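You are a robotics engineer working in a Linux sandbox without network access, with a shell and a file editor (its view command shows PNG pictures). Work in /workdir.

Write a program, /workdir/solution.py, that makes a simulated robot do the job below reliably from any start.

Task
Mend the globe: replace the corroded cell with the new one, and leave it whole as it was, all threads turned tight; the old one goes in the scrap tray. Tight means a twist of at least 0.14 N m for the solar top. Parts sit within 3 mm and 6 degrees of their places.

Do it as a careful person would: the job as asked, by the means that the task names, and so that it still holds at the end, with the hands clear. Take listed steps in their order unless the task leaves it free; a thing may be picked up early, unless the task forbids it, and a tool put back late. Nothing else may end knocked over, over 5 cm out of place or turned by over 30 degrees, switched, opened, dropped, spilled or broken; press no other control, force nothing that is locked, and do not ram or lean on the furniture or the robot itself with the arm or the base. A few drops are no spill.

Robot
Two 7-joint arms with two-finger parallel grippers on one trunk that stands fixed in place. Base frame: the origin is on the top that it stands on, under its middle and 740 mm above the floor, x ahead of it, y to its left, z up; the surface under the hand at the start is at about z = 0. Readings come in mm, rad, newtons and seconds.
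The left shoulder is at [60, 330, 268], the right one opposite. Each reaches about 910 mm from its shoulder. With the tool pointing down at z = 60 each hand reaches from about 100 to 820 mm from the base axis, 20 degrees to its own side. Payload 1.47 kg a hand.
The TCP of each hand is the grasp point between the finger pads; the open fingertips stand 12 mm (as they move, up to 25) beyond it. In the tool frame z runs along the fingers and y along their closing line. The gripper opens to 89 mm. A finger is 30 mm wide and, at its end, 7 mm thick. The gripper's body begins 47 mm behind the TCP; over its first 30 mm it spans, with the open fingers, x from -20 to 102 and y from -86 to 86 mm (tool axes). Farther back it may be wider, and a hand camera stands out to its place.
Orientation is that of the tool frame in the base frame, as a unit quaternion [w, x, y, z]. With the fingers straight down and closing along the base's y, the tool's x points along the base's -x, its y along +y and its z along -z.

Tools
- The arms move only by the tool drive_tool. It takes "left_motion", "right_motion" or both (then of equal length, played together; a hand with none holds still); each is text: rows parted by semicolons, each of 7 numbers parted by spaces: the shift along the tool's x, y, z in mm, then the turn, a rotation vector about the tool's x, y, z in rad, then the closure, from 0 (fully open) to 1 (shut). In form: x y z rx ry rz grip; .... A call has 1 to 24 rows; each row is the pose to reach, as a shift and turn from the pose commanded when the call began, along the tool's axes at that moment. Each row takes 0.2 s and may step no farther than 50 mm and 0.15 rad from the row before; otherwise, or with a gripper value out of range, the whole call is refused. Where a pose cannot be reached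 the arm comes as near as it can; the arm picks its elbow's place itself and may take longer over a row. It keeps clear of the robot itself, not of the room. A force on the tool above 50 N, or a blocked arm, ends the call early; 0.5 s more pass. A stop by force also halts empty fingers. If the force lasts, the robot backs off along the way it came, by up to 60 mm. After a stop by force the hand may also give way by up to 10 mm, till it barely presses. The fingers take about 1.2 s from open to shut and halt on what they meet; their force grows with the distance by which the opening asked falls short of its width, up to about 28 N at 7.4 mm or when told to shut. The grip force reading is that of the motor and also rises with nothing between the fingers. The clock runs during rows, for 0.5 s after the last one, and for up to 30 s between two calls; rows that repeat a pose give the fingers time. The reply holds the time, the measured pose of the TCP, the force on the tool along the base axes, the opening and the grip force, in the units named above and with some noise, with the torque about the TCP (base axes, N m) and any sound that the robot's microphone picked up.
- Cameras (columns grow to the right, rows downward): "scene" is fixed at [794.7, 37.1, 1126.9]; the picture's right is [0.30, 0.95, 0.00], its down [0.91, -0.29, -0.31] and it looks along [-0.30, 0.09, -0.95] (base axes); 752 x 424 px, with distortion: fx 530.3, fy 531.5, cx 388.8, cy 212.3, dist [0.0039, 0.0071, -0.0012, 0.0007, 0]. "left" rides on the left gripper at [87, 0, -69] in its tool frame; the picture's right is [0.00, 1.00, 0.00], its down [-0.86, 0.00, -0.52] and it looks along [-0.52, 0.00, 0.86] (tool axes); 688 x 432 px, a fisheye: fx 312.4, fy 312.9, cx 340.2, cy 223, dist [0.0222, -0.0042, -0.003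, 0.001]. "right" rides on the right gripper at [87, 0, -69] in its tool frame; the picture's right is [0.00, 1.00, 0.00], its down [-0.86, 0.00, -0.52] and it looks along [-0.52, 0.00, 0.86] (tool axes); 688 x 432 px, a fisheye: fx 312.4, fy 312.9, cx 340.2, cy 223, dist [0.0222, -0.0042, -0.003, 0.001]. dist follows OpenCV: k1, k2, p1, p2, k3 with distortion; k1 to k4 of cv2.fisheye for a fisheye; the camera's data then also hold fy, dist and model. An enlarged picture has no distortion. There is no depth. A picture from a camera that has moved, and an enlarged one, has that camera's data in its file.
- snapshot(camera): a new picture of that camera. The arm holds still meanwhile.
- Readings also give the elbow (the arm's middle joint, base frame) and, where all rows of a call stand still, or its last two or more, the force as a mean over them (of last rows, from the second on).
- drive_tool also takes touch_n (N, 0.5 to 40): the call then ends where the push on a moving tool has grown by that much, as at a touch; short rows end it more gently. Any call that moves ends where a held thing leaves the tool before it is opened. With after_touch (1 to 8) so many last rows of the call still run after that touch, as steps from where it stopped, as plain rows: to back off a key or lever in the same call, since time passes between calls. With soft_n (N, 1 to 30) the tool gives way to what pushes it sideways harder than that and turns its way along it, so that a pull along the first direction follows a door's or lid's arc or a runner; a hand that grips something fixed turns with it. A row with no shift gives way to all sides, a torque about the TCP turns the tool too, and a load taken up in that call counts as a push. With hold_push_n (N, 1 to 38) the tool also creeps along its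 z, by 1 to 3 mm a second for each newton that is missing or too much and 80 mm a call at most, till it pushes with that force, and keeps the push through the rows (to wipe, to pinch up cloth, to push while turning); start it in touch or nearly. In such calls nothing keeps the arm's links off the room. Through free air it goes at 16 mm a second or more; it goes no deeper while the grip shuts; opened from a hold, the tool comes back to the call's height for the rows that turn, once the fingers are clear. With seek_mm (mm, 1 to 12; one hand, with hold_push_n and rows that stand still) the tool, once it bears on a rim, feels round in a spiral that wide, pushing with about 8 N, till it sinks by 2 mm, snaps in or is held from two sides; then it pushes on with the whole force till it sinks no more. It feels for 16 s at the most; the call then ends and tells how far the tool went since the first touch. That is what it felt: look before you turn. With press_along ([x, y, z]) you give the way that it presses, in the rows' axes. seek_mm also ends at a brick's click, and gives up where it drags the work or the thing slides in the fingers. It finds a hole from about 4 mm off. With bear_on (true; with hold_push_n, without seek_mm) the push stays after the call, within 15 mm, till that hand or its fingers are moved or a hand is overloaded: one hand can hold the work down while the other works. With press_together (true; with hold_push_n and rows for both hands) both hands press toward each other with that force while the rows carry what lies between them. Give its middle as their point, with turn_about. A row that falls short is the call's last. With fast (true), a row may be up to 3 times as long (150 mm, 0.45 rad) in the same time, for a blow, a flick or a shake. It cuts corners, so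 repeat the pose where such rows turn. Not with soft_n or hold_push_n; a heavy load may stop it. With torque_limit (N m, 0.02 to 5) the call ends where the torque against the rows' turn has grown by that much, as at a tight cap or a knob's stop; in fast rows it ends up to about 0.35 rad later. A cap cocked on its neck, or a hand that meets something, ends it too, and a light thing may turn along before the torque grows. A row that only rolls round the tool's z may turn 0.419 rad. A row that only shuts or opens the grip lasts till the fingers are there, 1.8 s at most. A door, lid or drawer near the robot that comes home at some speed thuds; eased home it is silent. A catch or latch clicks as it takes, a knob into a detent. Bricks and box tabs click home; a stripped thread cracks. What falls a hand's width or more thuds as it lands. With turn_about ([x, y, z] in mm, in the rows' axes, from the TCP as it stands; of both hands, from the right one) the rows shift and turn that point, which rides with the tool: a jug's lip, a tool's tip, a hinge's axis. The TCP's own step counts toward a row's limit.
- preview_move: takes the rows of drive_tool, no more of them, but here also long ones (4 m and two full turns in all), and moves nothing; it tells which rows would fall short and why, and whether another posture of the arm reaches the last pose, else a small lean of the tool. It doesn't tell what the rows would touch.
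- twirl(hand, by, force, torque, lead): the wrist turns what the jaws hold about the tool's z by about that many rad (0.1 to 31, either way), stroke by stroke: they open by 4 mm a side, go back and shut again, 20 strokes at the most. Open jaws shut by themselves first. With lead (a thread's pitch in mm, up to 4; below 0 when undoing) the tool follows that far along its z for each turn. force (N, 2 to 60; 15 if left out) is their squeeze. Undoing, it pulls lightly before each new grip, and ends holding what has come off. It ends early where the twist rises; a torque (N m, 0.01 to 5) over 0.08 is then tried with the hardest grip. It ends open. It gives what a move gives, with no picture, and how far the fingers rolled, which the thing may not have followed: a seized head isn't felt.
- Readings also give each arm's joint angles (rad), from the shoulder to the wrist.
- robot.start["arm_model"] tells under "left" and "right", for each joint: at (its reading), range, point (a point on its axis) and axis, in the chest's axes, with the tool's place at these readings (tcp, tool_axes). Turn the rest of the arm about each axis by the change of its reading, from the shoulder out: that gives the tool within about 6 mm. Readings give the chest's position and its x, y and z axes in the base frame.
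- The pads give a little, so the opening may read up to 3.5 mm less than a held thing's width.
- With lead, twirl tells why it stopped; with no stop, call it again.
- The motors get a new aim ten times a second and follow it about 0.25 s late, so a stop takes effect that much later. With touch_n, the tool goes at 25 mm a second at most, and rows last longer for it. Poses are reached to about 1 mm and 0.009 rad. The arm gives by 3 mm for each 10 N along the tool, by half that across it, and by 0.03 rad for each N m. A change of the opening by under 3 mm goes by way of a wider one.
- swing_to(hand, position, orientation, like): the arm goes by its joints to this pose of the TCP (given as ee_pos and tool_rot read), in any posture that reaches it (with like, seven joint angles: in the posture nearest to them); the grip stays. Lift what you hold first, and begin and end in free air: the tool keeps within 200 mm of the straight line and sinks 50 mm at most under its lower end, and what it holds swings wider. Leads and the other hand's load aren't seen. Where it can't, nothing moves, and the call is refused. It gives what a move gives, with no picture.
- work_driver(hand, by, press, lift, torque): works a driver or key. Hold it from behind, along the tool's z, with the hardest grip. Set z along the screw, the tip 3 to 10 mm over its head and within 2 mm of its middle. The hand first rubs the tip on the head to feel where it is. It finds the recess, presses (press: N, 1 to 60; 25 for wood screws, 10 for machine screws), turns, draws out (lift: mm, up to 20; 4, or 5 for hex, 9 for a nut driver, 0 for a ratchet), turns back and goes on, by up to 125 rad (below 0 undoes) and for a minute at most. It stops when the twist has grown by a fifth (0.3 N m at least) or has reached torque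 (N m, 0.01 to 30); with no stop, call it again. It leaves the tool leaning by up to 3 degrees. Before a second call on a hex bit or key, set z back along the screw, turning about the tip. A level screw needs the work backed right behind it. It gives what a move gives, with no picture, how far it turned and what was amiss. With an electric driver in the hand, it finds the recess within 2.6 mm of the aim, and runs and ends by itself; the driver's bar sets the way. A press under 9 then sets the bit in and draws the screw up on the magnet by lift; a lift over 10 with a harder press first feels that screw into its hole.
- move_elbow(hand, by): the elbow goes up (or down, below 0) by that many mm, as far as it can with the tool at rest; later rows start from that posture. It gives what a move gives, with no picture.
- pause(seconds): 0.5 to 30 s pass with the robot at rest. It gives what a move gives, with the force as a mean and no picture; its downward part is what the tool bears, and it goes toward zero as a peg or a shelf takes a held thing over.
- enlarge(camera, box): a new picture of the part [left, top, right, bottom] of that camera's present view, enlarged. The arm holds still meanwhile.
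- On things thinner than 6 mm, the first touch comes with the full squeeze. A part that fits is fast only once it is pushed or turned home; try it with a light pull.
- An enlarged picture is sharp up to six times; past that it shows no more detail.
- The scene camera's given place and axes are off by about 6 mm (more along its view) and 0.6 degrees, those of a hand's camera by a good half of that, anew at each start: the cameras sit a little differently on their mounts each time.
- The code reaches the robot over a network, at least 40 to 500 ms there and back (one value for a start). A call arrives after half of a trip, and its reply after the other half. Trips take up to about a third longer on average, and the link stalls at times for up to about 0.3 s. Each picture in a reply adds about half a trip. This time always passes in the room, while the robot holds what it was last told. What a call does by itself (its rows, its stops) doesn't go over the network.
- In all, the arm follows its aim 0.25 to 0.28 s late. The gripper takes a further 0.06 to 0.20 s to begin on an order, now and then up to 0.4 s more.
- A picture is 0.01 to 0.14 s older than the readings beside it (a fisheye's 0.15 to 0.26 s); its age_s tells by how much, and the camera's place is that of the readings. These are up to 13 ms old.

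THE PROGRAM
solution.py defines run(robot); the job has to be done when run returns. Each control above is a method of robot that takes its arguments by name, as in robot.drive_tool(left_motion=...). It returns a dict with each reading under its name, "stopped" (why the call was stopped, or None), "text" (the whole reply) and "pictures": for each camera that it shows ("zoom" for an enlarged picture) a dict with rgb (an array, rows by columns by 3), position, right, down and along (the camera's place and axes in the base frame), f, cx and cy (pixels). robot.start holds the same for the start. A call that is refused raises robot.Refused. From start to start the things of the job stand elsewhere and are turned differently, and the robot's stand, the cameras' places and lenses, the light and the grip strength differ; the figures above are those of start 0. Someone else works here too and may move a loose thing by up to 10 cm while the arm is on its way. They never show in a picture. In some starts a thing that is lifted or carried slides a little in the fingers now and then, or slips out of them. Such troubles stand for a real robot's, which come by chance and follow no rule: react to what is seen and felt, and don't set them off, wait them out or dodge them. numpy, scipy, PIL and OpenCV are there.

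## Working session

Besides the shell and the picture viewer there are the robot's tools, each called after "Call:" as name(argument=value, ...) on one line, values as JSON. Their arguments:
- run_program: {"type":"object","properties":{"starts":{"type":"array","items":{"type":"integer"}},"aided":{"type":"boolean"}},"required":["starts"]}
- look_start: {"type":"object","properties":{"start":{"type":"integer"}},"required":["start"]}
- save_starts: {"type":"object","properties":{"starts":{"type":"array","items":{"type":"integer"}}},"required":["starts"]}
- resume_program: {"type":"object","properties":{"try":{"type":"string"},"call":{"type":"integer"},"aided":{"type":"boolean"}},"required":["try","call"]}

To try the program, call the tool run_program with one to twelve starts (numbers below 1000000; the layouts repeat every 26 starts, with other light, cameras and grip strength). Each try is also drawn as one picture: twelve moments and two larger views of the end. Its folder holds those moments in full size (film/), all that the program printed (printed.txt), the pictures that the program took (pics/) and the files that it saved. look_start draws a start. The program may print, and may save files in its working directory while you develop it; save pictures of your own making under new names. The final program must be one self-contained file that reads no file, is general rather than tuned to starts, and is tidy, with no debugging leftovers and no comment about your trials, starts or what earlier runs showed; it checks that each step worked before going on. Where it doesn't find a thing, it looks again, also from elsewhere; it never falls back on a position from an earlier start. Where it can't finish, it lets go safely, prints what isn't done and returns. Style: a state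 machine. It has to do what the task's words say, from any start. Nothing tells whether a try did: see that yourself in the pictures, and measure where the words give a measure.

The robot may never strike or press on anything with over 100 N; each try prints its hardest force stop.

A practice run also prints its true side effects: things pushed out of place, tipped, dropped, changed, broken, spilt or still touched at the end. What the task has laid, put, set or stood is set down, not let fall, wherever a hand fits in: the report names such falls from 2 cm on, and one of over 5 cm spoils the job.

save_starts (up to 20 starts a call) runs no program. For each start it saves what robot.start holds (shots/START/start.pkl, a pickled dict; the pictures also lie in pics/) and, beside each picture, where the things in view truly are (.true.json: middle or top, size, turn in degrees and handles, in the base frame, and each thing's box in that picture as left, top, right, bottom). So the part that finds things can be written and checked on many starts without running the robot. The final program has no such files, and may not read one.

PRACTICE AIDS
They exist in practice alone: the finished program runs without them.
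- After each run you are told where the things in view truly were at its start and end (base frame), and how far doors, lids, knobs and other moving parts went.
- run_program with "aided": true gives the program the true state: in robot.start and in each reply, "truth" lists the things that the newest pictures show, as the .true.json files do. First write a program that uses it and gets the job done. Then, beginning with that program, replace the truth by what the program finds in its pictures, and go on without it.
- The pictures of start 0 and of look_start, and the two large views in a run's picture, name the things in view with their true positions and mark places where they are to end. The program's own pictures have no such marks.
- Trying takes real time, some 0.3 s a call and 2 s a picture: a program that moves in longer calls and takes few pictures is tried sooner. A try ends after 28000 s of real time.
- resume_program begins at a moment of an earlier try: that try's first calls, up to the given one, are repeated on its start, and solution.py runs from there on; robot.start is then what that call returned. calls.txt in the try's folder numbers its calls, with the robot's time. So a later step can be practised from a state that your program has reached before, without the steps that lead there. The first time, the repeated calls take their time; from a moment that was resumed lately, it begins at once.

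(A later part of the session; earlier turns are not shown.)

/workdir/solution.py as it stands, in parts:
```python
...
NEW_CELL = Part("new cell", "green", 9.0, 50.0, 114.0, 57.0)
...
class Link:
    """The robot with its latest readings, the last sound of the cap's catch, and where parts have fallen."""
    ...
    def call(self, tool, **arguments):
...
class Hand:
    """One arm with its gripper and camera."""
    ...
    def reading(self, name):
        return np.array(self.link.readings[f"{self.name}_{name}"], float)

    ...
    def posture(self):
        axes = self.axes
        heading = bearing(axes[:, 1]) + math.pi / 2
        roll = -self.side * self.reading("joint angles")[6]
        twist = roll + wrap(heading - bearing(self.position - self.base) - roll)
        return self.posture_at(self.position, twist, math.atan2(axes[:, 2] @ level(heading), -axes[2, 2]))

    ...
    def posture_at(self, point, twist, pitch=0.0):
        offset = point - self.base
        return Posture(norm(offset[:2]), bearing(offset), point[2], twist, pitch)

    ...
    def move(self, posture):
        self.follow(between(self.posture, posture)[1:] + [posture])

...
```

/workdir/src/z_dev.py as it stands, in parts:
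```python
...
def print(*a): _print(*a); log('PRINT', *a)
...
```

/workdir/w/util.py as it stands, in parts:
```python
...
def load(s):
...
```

```bash
cd /workdir && grep -n "^NEW_CELL\|^Part\|^CAP \|^TOP " src/*.py; cp w/final_055.py solution.py; cat >> solution.py <<'E'


def run(robot):
    link = Link(robot); hand = Hand(link, "left")
    print(hand.position, hand.posture)
    for _ in range(2):
        link.call("pause", seconds=0.5); print(hand.position, hand.reading("joint angles"))
    goal = hand.posture_at(np.array([358, 215, NEW_CELL.grasp + 115.0]), hand.posture.twist)
    try:
        hand.move(goal)
    except Trouble as t:
        print(t)
    print(hand.position, hand.reading("joint angles")); print(link.readings["text"][:600])
E
```

```text
src/a_vision.py:21:Part = namedtuple("Part", "name colour radius length seat grasp")
src/a_vision.py:22:TOP = Part("solar top", "blue", 29.0, 44.0, 134.0, 28.0)
src/a_vision.py:23:CAP = Part("contact cap", "red", 17.0, 26.0, 144.0, 27.0)
src/a_vision.py:25:NEW_CELL = Part("new cell", "green", 9.0, 50.0, 114.0, 57.0)
```

Call:
resume_program(try="057_start104729", call=161)

```text
start 104729: the program ran to its end; ended at 289 s after 3 calls; force stops 0; side effects: none; picture: runs/059_start104729/film.png
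truly, at the start (base frame, mm): globe lantern middle [256.0, 100.0, 72.0], turned 70.0 degrees; new cell middle [358.0, 215.0, 25.0], turned -3.0 degrees; solar top middle [256.0, 100.0, 156.0], turned 70.0 degrees; scrap tray top [143.0, -63.0, 4.0], turned 60.0 degrees; globe lantern leaflet middle [322.0, 526.0, 133.0], turned 59.0 degrees; scrap tray middle [143.0, -63.0, 14.0], turned 60.0 degrees; cell board middle [471.0, 239.0, 12.0], turned 32.0 degrees
truly, at the end (base frame, mm): globe lantern middle [257.0, 100.0, 72.0], turned 71.0 degrees; new cell middle [358.0, 215.0, 25.0], turned -3.0 degrees; contact cap middle [540.0, 69.0, 13.0], turned 98.0 degrees; solar top middle [419.0, -20.0, 22.0], turned 26.0 degrees; corroded cell middle [143.0, -64.0, 29.0], turned 57.0 degrees; scrap tray top [143.0, -63.0, 4.0], turned 60.0 degrees; cell board middle [471.0, 239.0, 12.0], turned 32.0 degrees; globe lantern leaflet middle [322.0, 526.0, 133.0], turned 59.0 degrees; scrap tray middle [143.0, -63.0, 14.0], turned 60.0 degrees
[340.6 214.  170.3] Posture(radius=np.float64(303.6319482531442), azimuth=-0.39200434134443063, height=np.float64(170.3), twist=np.float64(0.1755498347708505), pitch=0.001988595993272407)
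[340.6 213.8 170.5] [ 0.305 -0.517  0.086  2.691  0.051  0.962  0.134]
[340.6 213.8 170.5] [ 0.305 -0.515  0.086  2.691  0.051  0.962  0.134]
[360.6 213.4 171.8] [ 0.288 -0.443  0.08   2.635  0.042  0.946  0.141]
time: 288.6
left_ee_pos: [360.6, 213.4, 171.8]
left_tool_rot: [0.0, 0.995, -0.097, 0.001]
left_force: [0.1, 0.2, 0.0]
left_torque: [0.01, -0.03, 0.02]
left_grip_width: 89.0
left_grasp_force: 0.1
left_joint angles: [0.288, -0.443, 0.08, 2.635, 0.042, 0.946, 0.141]
left_elbow: [-17.8, 349.4, 556.6]
right_ee_pos: [322.0, -425.8, 383.3]
right_tool_rot: [0.0, 0.948, 0.318, 0.0]
right_force: [-0.3, 0.3, 0.0]
right_torque: [-0.02, 0.0, -0.02]
right_grip_width: 42.3
right_grasp_force: 0.1
right_joint angles: [0.379, -0.75, -0.429, 2.147, -0.29, 1.693, -0.627]
right_elbow: [-86.5, -411.2, 518.3]
left j
```

```bash
cd /workdir && cp w/final_055.py solution.py && grep -l "did not get where" runs/0[3-5]*/printed.txt
```

```text
runs/032_start136/printed.txt
runs/037_start220/printed.txt
runs/040_start77/printed.txt
runs/057_start104729/printed.txt
```

View /workdir/runs/057_start215883/film.png

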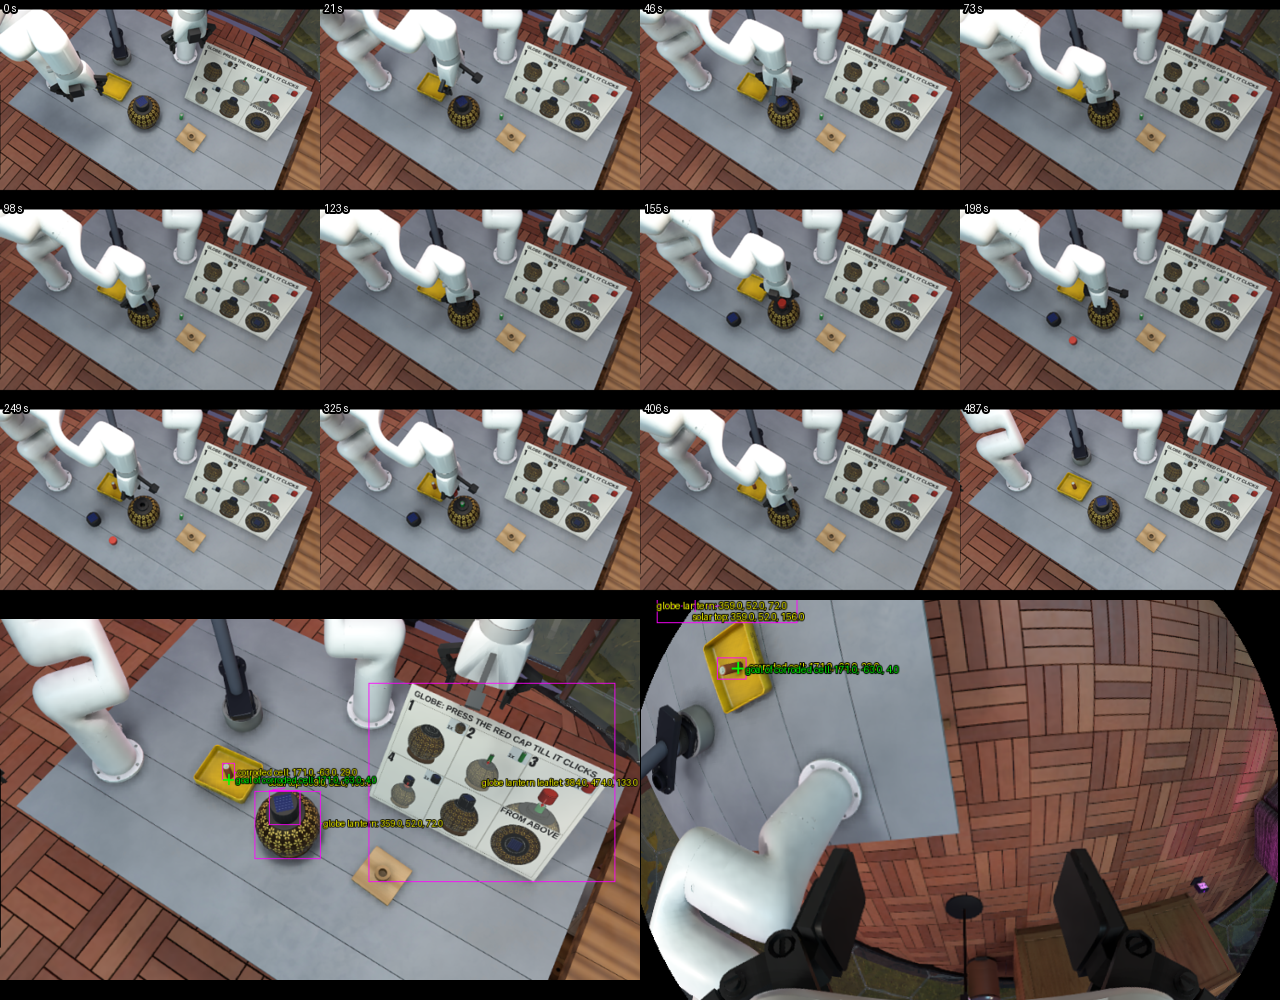

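```bash
cd /workdir && cmp solution.py w/final_055.py && cmp solution.py runs/057_start544/solution.py && echo "final file in place"
```

```text
final file in place
```

Call:
run_program(starts=[26006,26008,26014,26015,26024,26025,26000,26002,26003,26004,26009,26010])

```text
start 26006: the program ran to its end; ended at 630 s after 370 calls; force stops 0; side effects: none; picture: runs/060_start26006/film.png
truly, at the start (base frame, mm): globe lantern middle [116.0, -129.0, 72.0], turned -86.0 degrees; new cell middle [12.0, -141.0, 25.0], turned 171.0 degrees; solar top middle [116.0, -129.0, 156.0], turned -86.0 degrees; scrap tray top [224.0, 172.0, 4.0], turned -115.0 degrees; globe lantern leaflet middle [428.0, -352.0, 133.0], turned -71.0 degrees; cell board middle [180.0, -270.0, 12.0], turned -90.0 degrees; scrap tray middle [224.0, 172.0, 14.0], turned -115.0 degrees
truly, at the end (base frame, mm): globe lantern middle [118.0, -127.0, 72.0], turned -85.0 degrees; solar top middle [118.0, -127.0, 156.0], turned 165.0 degrees; corroded cell middle [226.0, 172.0, 29.0], turned -71.0 degrees; scrap tray top [224.0, 172.0, 4.0], turned -115.0 degrees; globe lantern leaflet middle [428.0, -352.0, 133.0], turned -71.0 degrees; cell board middle [180.0, -270.0, 12.0], turned -90.0 degrees
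scrap_old_cell: the corroded cell is left for the other hand
The globe is mended: new cell in, cap clicked home, top tight, old cell in the tray.

start 26008: the program ran to its end; ended at 592 s after 329 calls; force stops 0; side effects: none; picture: runs/060_start26008/film.png
truly, at the start (base frame, mm): globe lantern middle [160.0, -26.0, 72.0], turned -145.0 degrees; new cell middle [197.0, -219.0, 33.0], turned 113.0 degrees; solar top middle [160.0, -26.0, 156.0], turned -145.0 degrees; scrap tray top [231.0, 216.0, 4.0], turned -62.0 degrees; globe lantern leaflet middle [434.0, -308.0, 133.0], turned -85.0 degrees; scrap tray middle [231.0, 216.0, 14.0], turned -62.0 degrees; cell board middle [230.0, -218.0, 12.0], turned -94.0 degrees
truly, at the end (base frame, mm): globe lantern middle [161.0, -25.0, 72.0], turned -145.0 degrees; new cell middle [161.0, -25.0, 139.0], turned -172.0 degrees; contact cap middle [161.0, -25.0, 157.0], turned -73.0 degrees; solar top middle [161.0, -25.0, 156.0], turned -115.0 degrees; corroded cell middle [231.0, 215.0, 29.0], turned -118.0 degrees; scrap tray top [231.0, 216.0, 4.0], turned -62.0 degrees; globe lantern leaflet middle [434.0, -308.0, 133.0], turned -85.0 degrees; cell board middle [230.0, -218.0, 12.0], turned -94.0 degrees; scrap tray middle [231.0, 216.0, 14.0], turned -62.0 degrees
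The globe is mended: new cell in, cap clicked home, top tight, old cell in the tray.

start 26014: the program ran to its end; ended at 650 s after 371 calls; force stops 0; side effects: none; picture: runs/060_start26014/film.png
truly, at the start (base frame, mm): globe lantern middle [155.0, 153.0, 72.0], turned 107.0 degrees; new cell middle [317.0, 116.0, 25.0], turned 49.0 degrees; solar top middle [155.0, 153.0, 156.0], turned 107.0 degrees; scrap tray top [116.0, -87.0, 4.0], turned 50.0 degrees; globe lantern leaflet middle [322.0, 504.0, 133.0], turned 58.0 degrees; cell board middle [407.0, 194.0, 12.0], turned 44.0 degrees
truly, at the end (base frame, mm): globe lantern middle [155.0, 152.0, 72.0], turned 106.0 degrees; solar top middle [155.0, 152.0, 156.0], turned 85.0 degrees; corroded cell middle [110.0, -91.0, 29.0], turned 128.0 degrees; scrap tray top [116.0, -87.0, 4.0], turned 50.0 degrees; globe lantern leaflet middle [322.0, 505.0, 133.0], turned 58.0 degrees; cell board middle [407.0, 194.0, 12.0], turned 44.0 degrees
scrap_old_cell: the corroded cell is left for the other hand
The globe is mended: new cell in, cap clicked home, top tight, old cell in the tray.

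start 26015: the program ran to its end; ended at 508 s after 320 calls; force stops 0; side effects: none; picture: runs/060_start26015/film.png
truly, at the start (base frame, mm): globe lantern middle [176.0, -41.0, 72.0], turned -78.0 degrees; new cell middle [289.0, -136.0, 25.0], turned -9.0 degrees; solar top middle [176.0, -41.0, 156.0], turned -78.0 degrees; scrap tray top [192.0, 140.0, 4.0], turned -92.0 degrees; globe lantern leaflet middle [428.0, -429.0, 133.0], turned -94.0 degrees; cell board middle [204.0, -283.0, 12.0], turned -65.0 degrees; scrap tray middle [192.0, 140.0, 14.0], turned -92.0 degrees
truly, at the end (base frame, mm): globe lantern middle [176.0, -42.0, 72.0], turned -77.0 degrees; solar top middle [176.0, -42.0, 156.0], turned -106.0 degrees; corroded cell middle [191.0, 140.0, 29.0], turned -86.0 degrees; scrap tray top [192.0, 140.0, 4.0], turned -92.0 degrees; globe lantern leaflet middle [428.0, -429.0, 133.0], turned -94.0 degrees; cell board middle [204.0, -283.0, 12.0], turned -65.0 degrees
The globe is mended: new cell in, cap clicked home, top tight, old cell in the tray.

start 26024: the program ran to its end; ended at 525 s after 355 calls; force stops 0; side effects: none; picture: runs/060_start26024/film.png
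truly, at the start (base frame, mm): globe lantern middle [486.0, 16.0, 72.0], turned -11.0 degrees; new cell middle [705.0, -102.0, 33.0], turned -8.0 degrees; solar top middle [486.0, 16.0, 156.0], turned -11.0 degrees; scrap tray top [276.0, -88.0, 4.0], turned 1.0 degrees; scrap tray middle [276.0, -88.0, 14.0], turned 1.0 degrees
truly, at the end (base frame, mm): globe lantern middle [487.0, 18.0, 72.0], turned -13.0 degrees; new cell middle [487.0, 18.0, 139.0], turned 5.0 degrees; contact cap middle [487.0, 18.0, 157.0], turned -103.0 degrees; solar top middle [487.0, 18.0, 156.0], turned -39.0 degrees; corroded cell middle [277.0, -88.0, 29.0], turned -73.0 degrees; scrap tray top [276.0, -88.0, 4.0], turned 1.0 degrees
The globe is mended: new cell in, cap clicked home, top tight, old cell in the tray.

start 26025: the program ran to its end; ended at 474 s after 307 calls; force stops 0; side effects: none; picture: runs/060_start26025/film.png
truly, at the start (base frame, mm): globe lantern middle [246.0, 41.0, 72.0], turned 58.0 degrees; new cell middle [386.0, 192.0, 33.0], turned 39.0 degrees; solar top middle [246.0, 41.0, 156.0], turned 58.0 degrees; scrap tray top [84.0, -125.0, 4.0], turned 19.0 degrees; globe lantern leaflet middle [337.0, 477.0, 133.0], turned 41.0 degrees; cell board middle [387.0, 231.0, 12.0], turned 40.0 degrees
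truly, at the end (base frame, mm): globe lantern middle [246.0, 42.0, 72.0], turned 57.0 degrees; new cell middle [247.0, 43.0, 139.0], turned 45.0 degrees; solar top middle [246.0, 42.0, 156.0], turned 18.0 degrees; corroded cell middle [85.0, -125.0, 29.0], turned 72.0 degrees; scrap tray top [84.0, -124.0, 4.0], turned 19.0 degrees; globe lantern leaflet middle [337.0, 477.0, 133.0], turned 41.0 degrees; cell board middle [387.0, 231.0, 12.0], turned 40.0 degrees
The globe is mended: new cell in, cap clicked home, top tight, old cell in the tray.

start 26000: the program ran to its end; ended at 648 s after 342 calls; force stops 0; side effects: none; picture: runs/060_start26000/film.png
truly, at the start (base frame, mm): globe lantern middle [304.0, 105.0, 72.0], turned 70.0 degrees; new cell middle [600.0, 191.0, 25.0], turned 35.0 degrees; solar top middle [304.0, 105.0, 156.0], turned 70.0 degrees; scrap tray top [212.0, -86.0, 4.0], turned 68.0 degrees; scrap tray middle [212.0, -86.0, 14.0], turned 68.0 degrees; cell board middle [427.0, 244.0, 12.0], turned 77.0 degrees
truly, at the end (base frame, mm): globe lantern middle [303.0, 105.0, 72.0], turned 68.0 degrees; solar top middle [303.0, 105.0, 156.0], turned -61.0 degrees; corroded cell middle [209.0, -89.0, 29.0], turned 68.0 degrees; scrap tray top [212.0, -86.0, 4.0], turned 68.0 degrees; globe lantern leaflet middle [428.0, 511.0, 133.0], turned 46.0 degrees; cell board middle [427.0, 244.0, 12.0], turned 77.0 degrees
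The globe is mended: new cell in, cap clicked home, top tight, old cell in the tray.

start 26002: the program ran to its end; ended at 381 s after 259 calls; force stops 0; side effects: none; picture: runs/060_start26002/film.png
truly, at the start (base frame, mm): globe lantern middle [454.0, 111.0, 72.0], turned 61.0 degrees; new cell middle [315.0, 222.0, 25.0], turned 38.0 degrees; solar top middle [454.0, 111.0, 156.0], turned 61.0 degrees; scrap tray top [191.0, 26.0, 4.0], turned 37.0 degrees; scrap tray middle [191.0, 26.0, 14.0], turned 37.0 degrees; globe lantern leaflet middle [390.0, 531.0, 133.0], turned 56.0 degrees
truly, at the end (base frame, mm): globe lantern middle [455.0, 111.0, 72.0], turned 61.0 degrees; new cell middle [266.0, 346.0, 9.0], turned 42.0 degrees; contact cap middle [641.0, 188.0, 13.0], turned 75.0 degrees; solar top middle [370.0, -79.0, 22.0], turned 37.0 degrees; corroded cell middle [189.0, 26.0, 29.0], turned 8.0 degrees; scrap tray top [191.0, 25.0, 4.0], turned 37.0 degrees; cell board middle [533.0, 311.0, 12.0], turned 29.0 degrees; scrap tray middle [191.0, 25.0, 14.0], turned 37.0 degrees; globe lantern leaflet middle [390.0, 531.0, 133.0], turned 56.0 degrees
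put_in_new_cell: the new cell slipped out of the hand
put_in_new_cell: the hand has no room to take the new cell where it lies
put_in_new_cell: the hand has no room to take the new cell where it lies
put_in_new_cell: the hand has no room to take the new cell where it lies
put_in_new_cell: the hand has no room to take the new cell where it lies
put_in_new_cell: the hand has no room to take the new cell where it lies
Not finished: the new cell is not in place under its cap; the solar top is not screwed tight

start 26003: the program ran to its end; ended at 617 s after 337 calls; force stops 0; side effects: none; picture: runs/060_start26003/film.png
truly, at the start (base frame, mm): globe lantern middle [307.0, -13.0, 72.0], turned 33.0 degrees; new cell middle [176.0, 88.0, 25.0], turned -97.0 degrees; solar top middle [307.0, -13.0, 156.0], turned 33.0 degrees; scrap tray top [105.0, -108.0, 4.0], turned 63.0 degrees; cell board middle [424.0, 138.0, 12.0], turned 45.0 degrees; globe lantern leaflet middle [377.0, 407.0, 133.0], turned 45.0 degrees
truly, at the end (base frame, mm): globe lantern middle [306.0, -11.0, 72.0], turned 30.0 degrees; new cell middle [306.0, -10.0, 139.0], turned 29.0 degrees; contact cap middle [306.0, -10.0, 158.0], turned 15.0 degrees; solar top middle [306.0, -11.0, 156.0], turned -22.0 degrees; corroded cell middle [104.0, -111.0, 29.0], turned 3.0 degrees; scrap tray top [105.0, -108.0, 4.0], turned 63.0 degrees; globe lantern leaflet middle [377.0, 407.0, 133.0], turned 45.0 degrees
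The globe is mended: new cell in, cap clicked home, top tight, old cell in the tray.

start 26004: the program ran to its end; ended at 506 s after 343 calls; force stops 0; side effects: none; picture: runs/060_start26004/film.png
truly, at the start (base frame, mm): globe lantern middle [354.0, 65.0, 72.0], turned 0.0 degrees; new cell middle [441.0, 323.0, 25.0], turned -74.0 degrees; solar top middle [354.0, 65.0, 156.0], turned 0.0 degrees; scrap tray top [148.0, -64.0, 4.0], turned 53.0 degrees; globe lantern leaflet middle [389.0, 498.0, 133.0], turned 39.0 degrees; scrap tray middle [148.0, -64.0, 14.0], turned 53.0 degrees; cell board middle [464.0, 214.0, 12.0], turned 35.0 degrees
truly, at the end (base frame, mm): globe lantern middle [358.0, 65.0, 72.0], turned 3.0 degrees; solar top middle [358.0, 65.0, 156.0], turned -34.0 degrees; corroded cell middle [148.0, -64.0, 29.0], turned -6.0 degrees; scrap tray top [148.0, -64.0, 4.0], turned 53.0 degrees; globe lantern leaflet middle [389.0, 498.0, 133.0], turned 39.0 degrees
The globe is mended: new cell in, cap clicked home, top tight, old cell in the tray.

start 26009: the program ran to its end; ended at 536 s after 331 calls; force stops 0; side effects: none; picture: runs/060_start26009/film.png
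truly, at the start (base frame, mm): globe lantern middle [376.0, 150.0, 72.0], turned 45.0 degrees; new cell middle [502.0, 25.0, 25.0], turned 157.0 degrees; solar top middle [376.0, 150.0, 156.0], turned 45.0 degrees; scrap tray top [245.0, -39.0, 4.0], turned 61.0 degrees; globe lantern leaflet middle [474.0, 509.0, 133.0], turned 30.0 degrees; cell board middle [565.0, 205.0, 12.0], turned 37.0 degrees; scrap tray middle [245.0, -39.0, 14.0], turned 61.0 degrees
truly, at the end (base frame, mm): globe lantern middle [376.0, 149.0, 72.0], turned 45.0 degrees; solar top middle [376.0, 149.0, 156.0], turned -23.0 degrees; corroded cell middle [245.0, -39.0, 29.0], turned 5.0 degrees; scrap tray top [245.0, -39.0, 4.0], turned 61.0 degrees; globe lantern leaflet middle [474.0, 509.0, 133.0], turned 30.0 degrees
The globe is mended: new cell in, cap clicked home, top tight, old cell in the tray.

start 26010: the program ran to its end; ended at 492 s after 318 calls; force stops 0; side effects: none; picture: runs/060_start26010/film.png
truly, at the start (base frame, mm): globe lantern middle [336.0, 95.0, 72.0], turned 98.0 degrees; new cell middle [464.0, 37.0, 25.0], turned 0.0 degrees; solar top middle [336.0, 95.0, 156.0], turned 98.0 degrees; scrap tray top [246.0, -89.0, 4.0], turned 48.0 degrees
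truly, at the end (base frame, mm): globe lantern middle [335.0, 94.0, 72.0], turned 98.0 degrees; solar top middle [335.0, 94.0, 156.0], turned 33.0 degrees; corroded cell middle [248.0, -91.0, 29.0], turned 75.0 degrees; scrap tray top [246.0, -89.0, 4.0], turned 49.0 degrees; globe lantern leaflet middle [462.0, 494.0, 133.0], turned 52.0 degrees
The globe is mended: new cell in, cap clicked home, top tight, old cell in the tray.
```

View /workdir/runs/060_start26002/film.png

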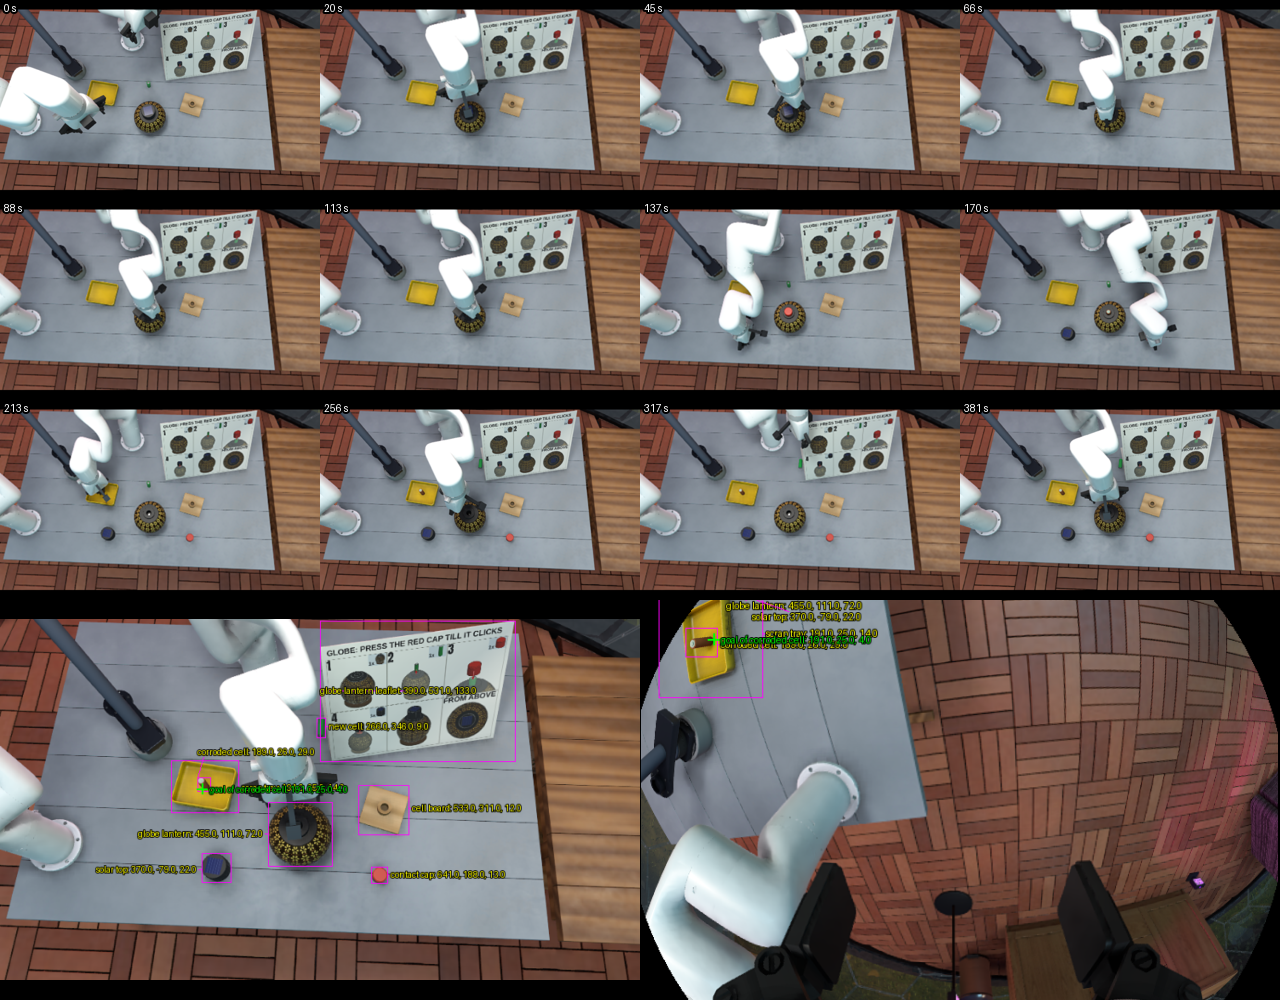

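```bash
cd /workdir && grep -v -E "drive_tool$|pause$" runs/060_start26002/calls.txt | awk '{printf "%s:%s:%s ", $1,$2,$4}'; echo; ls runs/060_start26002/pics/*.png | xargs -n1 basename | tr '\n' ' '; echo; sed -n 1,45p src/a_vision.py; grep -n "def find_leaflet" -A42 src/a_vision.py; cat src/z_dev.py; cat w/build.sh; cat w/ed.py
```

```text
3:11.0:snapshot 5:12.4:snapshot 7:13.7:snapshot 10:21.5:snapshot 13:27.7:snapshot 16:32.0:snapshot 19:37.5:snapshot 22:42.0:snapshot 25:46.1:snapshot 47:77.8:snapshot 60:96.7:snapshot 92:142.4:snapshot 116:179.8:snapshot 119:182.3:snapshot 137:206.3:snapshot 145:217.5:snapshot 148:222.4:snapshot 152:227.9:snapshot 155:232.5:snapshot 172:255.5:snapshot 173:255.7:snapshot 177:263.0:snapshot 179:268.1:move_elbow 181:269.4:snapshot 184:274.8:snapshot 191:282.9:snapshot 195:289.0:snapshot 198:293.8:snapshot 201:299.2:snapshot 208:307.3:snapshot 212:313.6:snapshot 215:318.4:snapshot 218:323.8:snapshot 225:331.9:snapshot 229:338.0:snapshot 232:342.9:snapshot 235:348.3:snapshot 242:356.4:snapshot 246:362.6:snapshot 249:367.4:snapshot 252:372.9:snapshot 259:381.0:snapshot 
000_left.png 000_right.png 000_scene.png 005_scene.png 007_left.png 009_right.png 013_left.png 017_left.png 021_left.png 025_left.png 028_left.png 032_left.png 060_left.png 076_left.png 114_left.png 143_left.png 146_left.png 166_left.png 175_left.png 178_left.png 183_left.png 186_left.png 205_left.png 206_scene.png 210_left.png 215_left.png 218_left.png 225_left.png 230_left.png 233_left.png 237_left.png 244_left.png 248_left.png 252_left.png 255_left.png 262_left.png 267_left.png 270_left.png 273_left.png 281_left.png 285_left.png 288_left.png 291_left.png 299_left.png 
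"""Mend the solar globe: take out the corroded cell, put in the new one and close it tight again.

Lengths are in mm and angles in rad; places are in the robot's base frame.
"""
import math
import re
from collections import Counter, defaultdict, namedtuple
from contextlib import suppress
from functools import cached_property
from itertools import product

import cv2
import numpy as np
from scipy.optimize import least_squares
from scipy.spatial.transform import Rotation

UP = np.array([0.0, 0.0, 1.0])

# A round part of the globe. seat: the height of its lower end when it is in place;
# grasp: how far above that end the TCP is when the hand takes it.
Part = namedtuple("Part", "name colour radius length seat grasp")
TOP = Part("solar top", "blue", 29.0, 44.0, 134.0, 28.0)
CAP = Part("contact cap", "red", 17.0, 26.0, 144.0, 27.0)
OLD_CELL = Part("corroded cell", "brown", 9.0, 50.0, 114.0, 57.0)
NEW_CELL = Part("new cell", "green", 9.0, 50.0, 114.0, 57.0)

# An oblong thing that lies on the table.
Box = namedtuple("Box", "name colour length width height floor")
TRAY = Box("scrap tray", "yellow", 140.0, 110.0, 28.0, 4.0)
BOARD = Box("cell board", "wood", 100.0, 100.0, 8.0, 8.0)

PANEL_SIDE = 36.0
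GLOBE_RADIUS = 71.6
GLOBE_MIDDLE = 72.0
GLOBE_FOOT = 55.0
GLOBE_SHOULDER = 119.0
NECK_HEIGHT = 144.0

# The leaflet is a tent. Its front face leans back from its foot to its ridge and shows round
# pictures, each given as (across, up the face, radius, brightness).
LEAFLET_HALF_WIDTH = 210.0
LEAFLET_DEPTH = 192.0
LEAFLET_RIDGE = np.array([134.0, 265.0])
LEAFLET_PICTURES = ((-130, 200, 38, 0.2), (0, 195, 33, 0.55), (135, 214, 15, 0.2), (135, 160, 28, 0.5),
                    (-135, 53, 28, 0.55), (-2, 72, 42, 0.2), (133, 73, 50, 0.2))
380:def find_leaflet(views):
381-    """The leaflet's pose, or None if it isn't seen."""
382-    places = list(product(range(-200, 1100, 28), range(-800, 800, 28)))
383-    coarse = np.arange(-200, 201, 33.3), (70, 200)
384-    fine = np.arange(-190, 191, 20), np.arange(20, 260, 25)
385-    leads = []
386-    for yaw in np.arange(0, 2 * math.pi, 0.2):
387-        poses = np.c_[places, np.full(len(places), yaw)]
388-        leads += list(poses[np.argsort(leaflet_match(views, poses, *coarse))[-4:]])
389-    poses, steps = np.array(leads), np.array(list(product((-1, 0, 1), repeat=3))) * [14, 14, 0.1]
390-    for keep, size in ((24, 1), (6, 1), (3, 0.5), (2, 0.3), (1, 0.2)):
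391-        poses = poses[np.argsort(leaflet_match(views, poses, *fine))[-keep:]]
392-        poses = (poses[:, None] + size * steps).reshape(-1, 3)
393-    match = leaflet_match(views, poses, *fine)
394-    return poses[np.argmax(match)] if match.max() > 0.12 else None


# ======================= development footer
import pickle as _pk, time as _tm, traceback as _tb
np.set_printoptions(precision=2, suppress=True, linewidth=200)
_LOG = open('log.txt', 'w', buffering=1); _print = print; _T = {}; _J = []
def log(*a): _print(*a, file=_LOG)
def print(*a): _print(*a); log('PRINT', *a)
def _tr(n):
    t = _T.get(n); return None if t is None else np.array(t.get('centre', t.get('top')), float)
_call = Link.call
def _c(self, tool, **a):
    r = _call(self, tool, **a)
    for t in r.get('truth') or []: _T[t['name']] = t
    x = [l for l in r['text'].split('\n') if not l.startswith(('left_', 'right_', 'time', 'chest', 'left joints', 'right joints', 'head pan')) and 'as much as was asked' not in l and l and l != 'taken' and 'an f, cx' not in l]
    if x or tool not in ('drive_tool', 'snapshot', 'pause'): log('    >', r.get('time'), tool, str(x)[:260])
    if tool == 'snapshot':
        c = a['camera']; h = [h for h in _J[0].hands if h.name == c]
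        with open('looks.pkl', 'ab') as f: _pk.dump(dict(cam=c, time=self.readings['time'], pic={k: v for k, v in r['pictures'][c].items() if k != 'rgb'}, truth=r.get('truth'), T=_T, mount=h[0].mount if h else np.zeros(6), load=h[0].hold.part.name if h and h[0].loaded else None, who=[f.name for f in _tb.extract_stack() if f.filename == _tb.extract_stack()[-1].filename and f.name[0] != '_'], now={k: v for k, v in self.readings.items() if k not in ('pictures', 'truth', 'arm_model')}), f)
    return r
Link.call = _c
def _st(h): return f"t={h.link.readings['time']} {h.name[0]} p={h.position.round(1)} b={h.posture.twist:.2f} F={h.reading('force')} Mz={h.reading('torque')[2]} w={h.reading('grip_width')} ez={h.reading('elbow')[2]:.0f}"
def _wrapm(cls, n, post=None):
    f = getattr(cls, n)
    def _g(self, *a, **k):
        r = f(self, *a, **k); h = self if cls is Hand else self.hand
        log(f'[{n}]', *[x.name if hasattr(x, 'name') else (x.part.name, *np.round(x[1:4], 2).tolist()) if isinstance(x, Hold) else x for x in a], '->', r, _st(h) if h else '', post(self, a, r) if post else ''); return r
    setattr(cls, n, _g)
def _err(n, p):
    t = _tr(n); return '' if t is None or p is None else f'ERR {n} {np.array(p) - t[:len(p)]}'
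_wrapm(Job, 'survey', lambda s, a, r: f"{_err('globe lantern', s.bench.globe[:2])} leaf={s.bench.leaflet} boxes={ {b.name: p for b, p in s.bench.boxes.items()} } parts={ {b.name: p.middle for b, p in s.bench.parts.items()} }")
_wrapm(Job, 'inspect', lambda s, a, r: f"{_err('globe lantern', s.bench.globe[:2])} g={s.bench.globe[:2]} crown={s.crown and s.crown.name}")
_wrapm(Job, 'calibrate', lambda s, a, r: f"{_err('scrap tray', s.bench.boxes[TRAY][:2])} mount={s.hand.mount[:3]} {np.degrees(s.hand.mount[3:])}")
_wrapm(Job, 'examine', lambda s, a, r: f"{_err(a[0].name, r and r.middle)} {r and (r.middle, r.axis)} tilt={_T.get(a[0].name, {}).get('tilt')}")
for _n in ('close_on', 'insert', 'set_down', 'regrip_top', 'comes_free', 'screw_down', 'recover', 'view_tray', 'press_until_click'): _wrapm(Job, _n)
_us = Hand.unwind_shoulder
def _unwind(self):
    j = self.reading('joint angles'); _us(self)
    if abs(j[0] - self.reading('joint angles')[0]) > 0.01: log('   UNWOUND', j, self.reading('joint angles'), self.position)
Hand.unwind_shoulder = _unwind
_gr = Hand.grip
def _grip(self):
    try: _gr(self)
    except Trouble: log('   GRIP', self.hold[1:4], _st(self)); raise
Hand.grip = _grip
for _n in ('lower', 'torque', 'roll'): _wrapm(Hand, _n)
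_pu = Job.pick_up
def _pick_up(self, part, lie):
    hand = self.hand; foot = lie.middle - part.length / 2 * UP
    way = [hand.posture_at(foot + (part.grasp + rise) * UP, hand.posture.twist) for rise in (0, 25, 50)]
    log('   ROOM', part.name, round(self.bench.room(hand, way, 2 * part.radius + FINGER_ROOM, part), 1), 'globe', round(min(self.bench.globe_gap(hand.outline(p, 2 * part.radius + FINGER_ROOM)).min() for p in way), 1)); return _pu(self, part, lie)
Job.pick_up = _pick_up
_fh = fit_slide
def fit_slide(hand, part, view):
    r = _fh(hand, part, view); t = _tr(part.name)
    log('   held', part.name, round(r, 1), '' if t is None else f"true {hand.axes.T @ (t - part.length / 2 * UP - hand.position) - [0, 0, part.grasp]} tilt {_T[part.name]['tilt']}"); return r
_fg = fit_globe
def fit_globe(*a):
    r = _fg(*a)
    if r[1] > 1: log('   globe misfit', r[0], round(r[1], 2), np.isfinite(r[2][1]).sum())
    return r
def run(robot):
    job = Job(robot); _J.append(job)
    for t in robot.start.get('truth') or []: _T[t['name']] = t
    try: job.run()
    except Exception: log(_tb.format_exc()); raise
    log('END', job.link.readings['time'], 'cpu', _tm.process_time())
cd /workdir; if [ "$1" = final ]; then cat src/a_vision.py src/b_motion.py src/c_job.py > solution.py; else cat src/a_vision.py src/b_motion.py src/c_job.py src/z_dev.py $2 > solution.py; fi; python -m py_compile solution.py && wc -l solution.py
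def sub(f,a,b):
    f='/workdir/src/'+f; s=open(f).read(); assert s.count(a)==1,(s.count(a),a[:60]); open(f,'w').write(s.replace(a,b))
def between(f,a,b,new):
    f='/workdir/src/'+f; s=open(f).read(); assert s.count(a)==1,(s.count(a),a); i=s.index(a); j=s.index(b,i+1) if b else len(s); open(f,'w').write(s[:i]+new+s[j:])
A,B,C,D='a_vision.py','b_motion.py','c_job.py','z_dev.py'
```

```bash
cd /workdir && ls -t w | head -50 | tr '\n' ' '; nproc; python - <<'E'
import cv2, numpy as np, json
d='runs/060_start26002/pics/'
n=['205_left','210_left','215_left','218_left']
t=[]
for k in n:
    im=cv2.imread(d+k+'.png'); cv2.putText(im,k,(4,20),0,0.7,(0,255,255),2); t.append(im)
    print(k, np.round(json.load(open(d+k+'.json')).get('position',[0])))
cv2.imwrite('w/m26002.png',np.vstack([np.hstack(t[i:i+2]) for i in range(0,4,2)]))
E
sed -n 155,173p runs/060_start26002/calls.txt | tr '\n' ';'; grep -l awkward_grasps w/*.py
```

```text
m104729.png necks_057.png necks3.py necks_056.png necks2.py final_055.py x_back.py t.png t_panel.py peek.py necks.png necks.py final_044.py x_stage.py o3.txt o4.txt o2.txt o1.txt v2.py v1.py t_feas.py x_probe.py x_resume.py top_new.pkl v_top.png v_top_f.png top_old.pkl corpus_top.pkl t_top.py corpus_top.py v_top.py t220.png t220.py final_035.py t_held.py t_floor.py t_held2.py x_drop.py t_box.py t_spot.py x_tip.py t_sur.py t_room.py t_leaf.py t_glo.py t_fit.py dv.py s.sh ba.py ed.py 2
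205_left [509. 133. 319.]
210_left [328. 277. 323.]
215_left [262. 262. 279.]
218_left [356. 252. 274.]
155 232.5 s snapshot;156 234.0 s drive_tool;157 235.1 s drive_tool;158 237.9 s drive_tool;159 238.9 s drive_tool;160 239.9 s drive_tool;161 240.9 s drive_tool;162 242.0 s drive_tool;163 243.6 s drive_tool;164 245.6 s drive_tool;165 248.5 s drive_tool;166 249.7 s drive_tool;167 250.5 s drive_tool;168 251.9 s drive_tool;169 252.8 s drive_tool;170 254.3 s drive_tool;171 255.4 s pause;172 255.5 s snapshot;173 255.7 s snapshot;w/final_035.py
w/final_044.py
w/final_055.py
w/t_feas.py
w/v1.py
w/v2.py
w/x_stage.py
```

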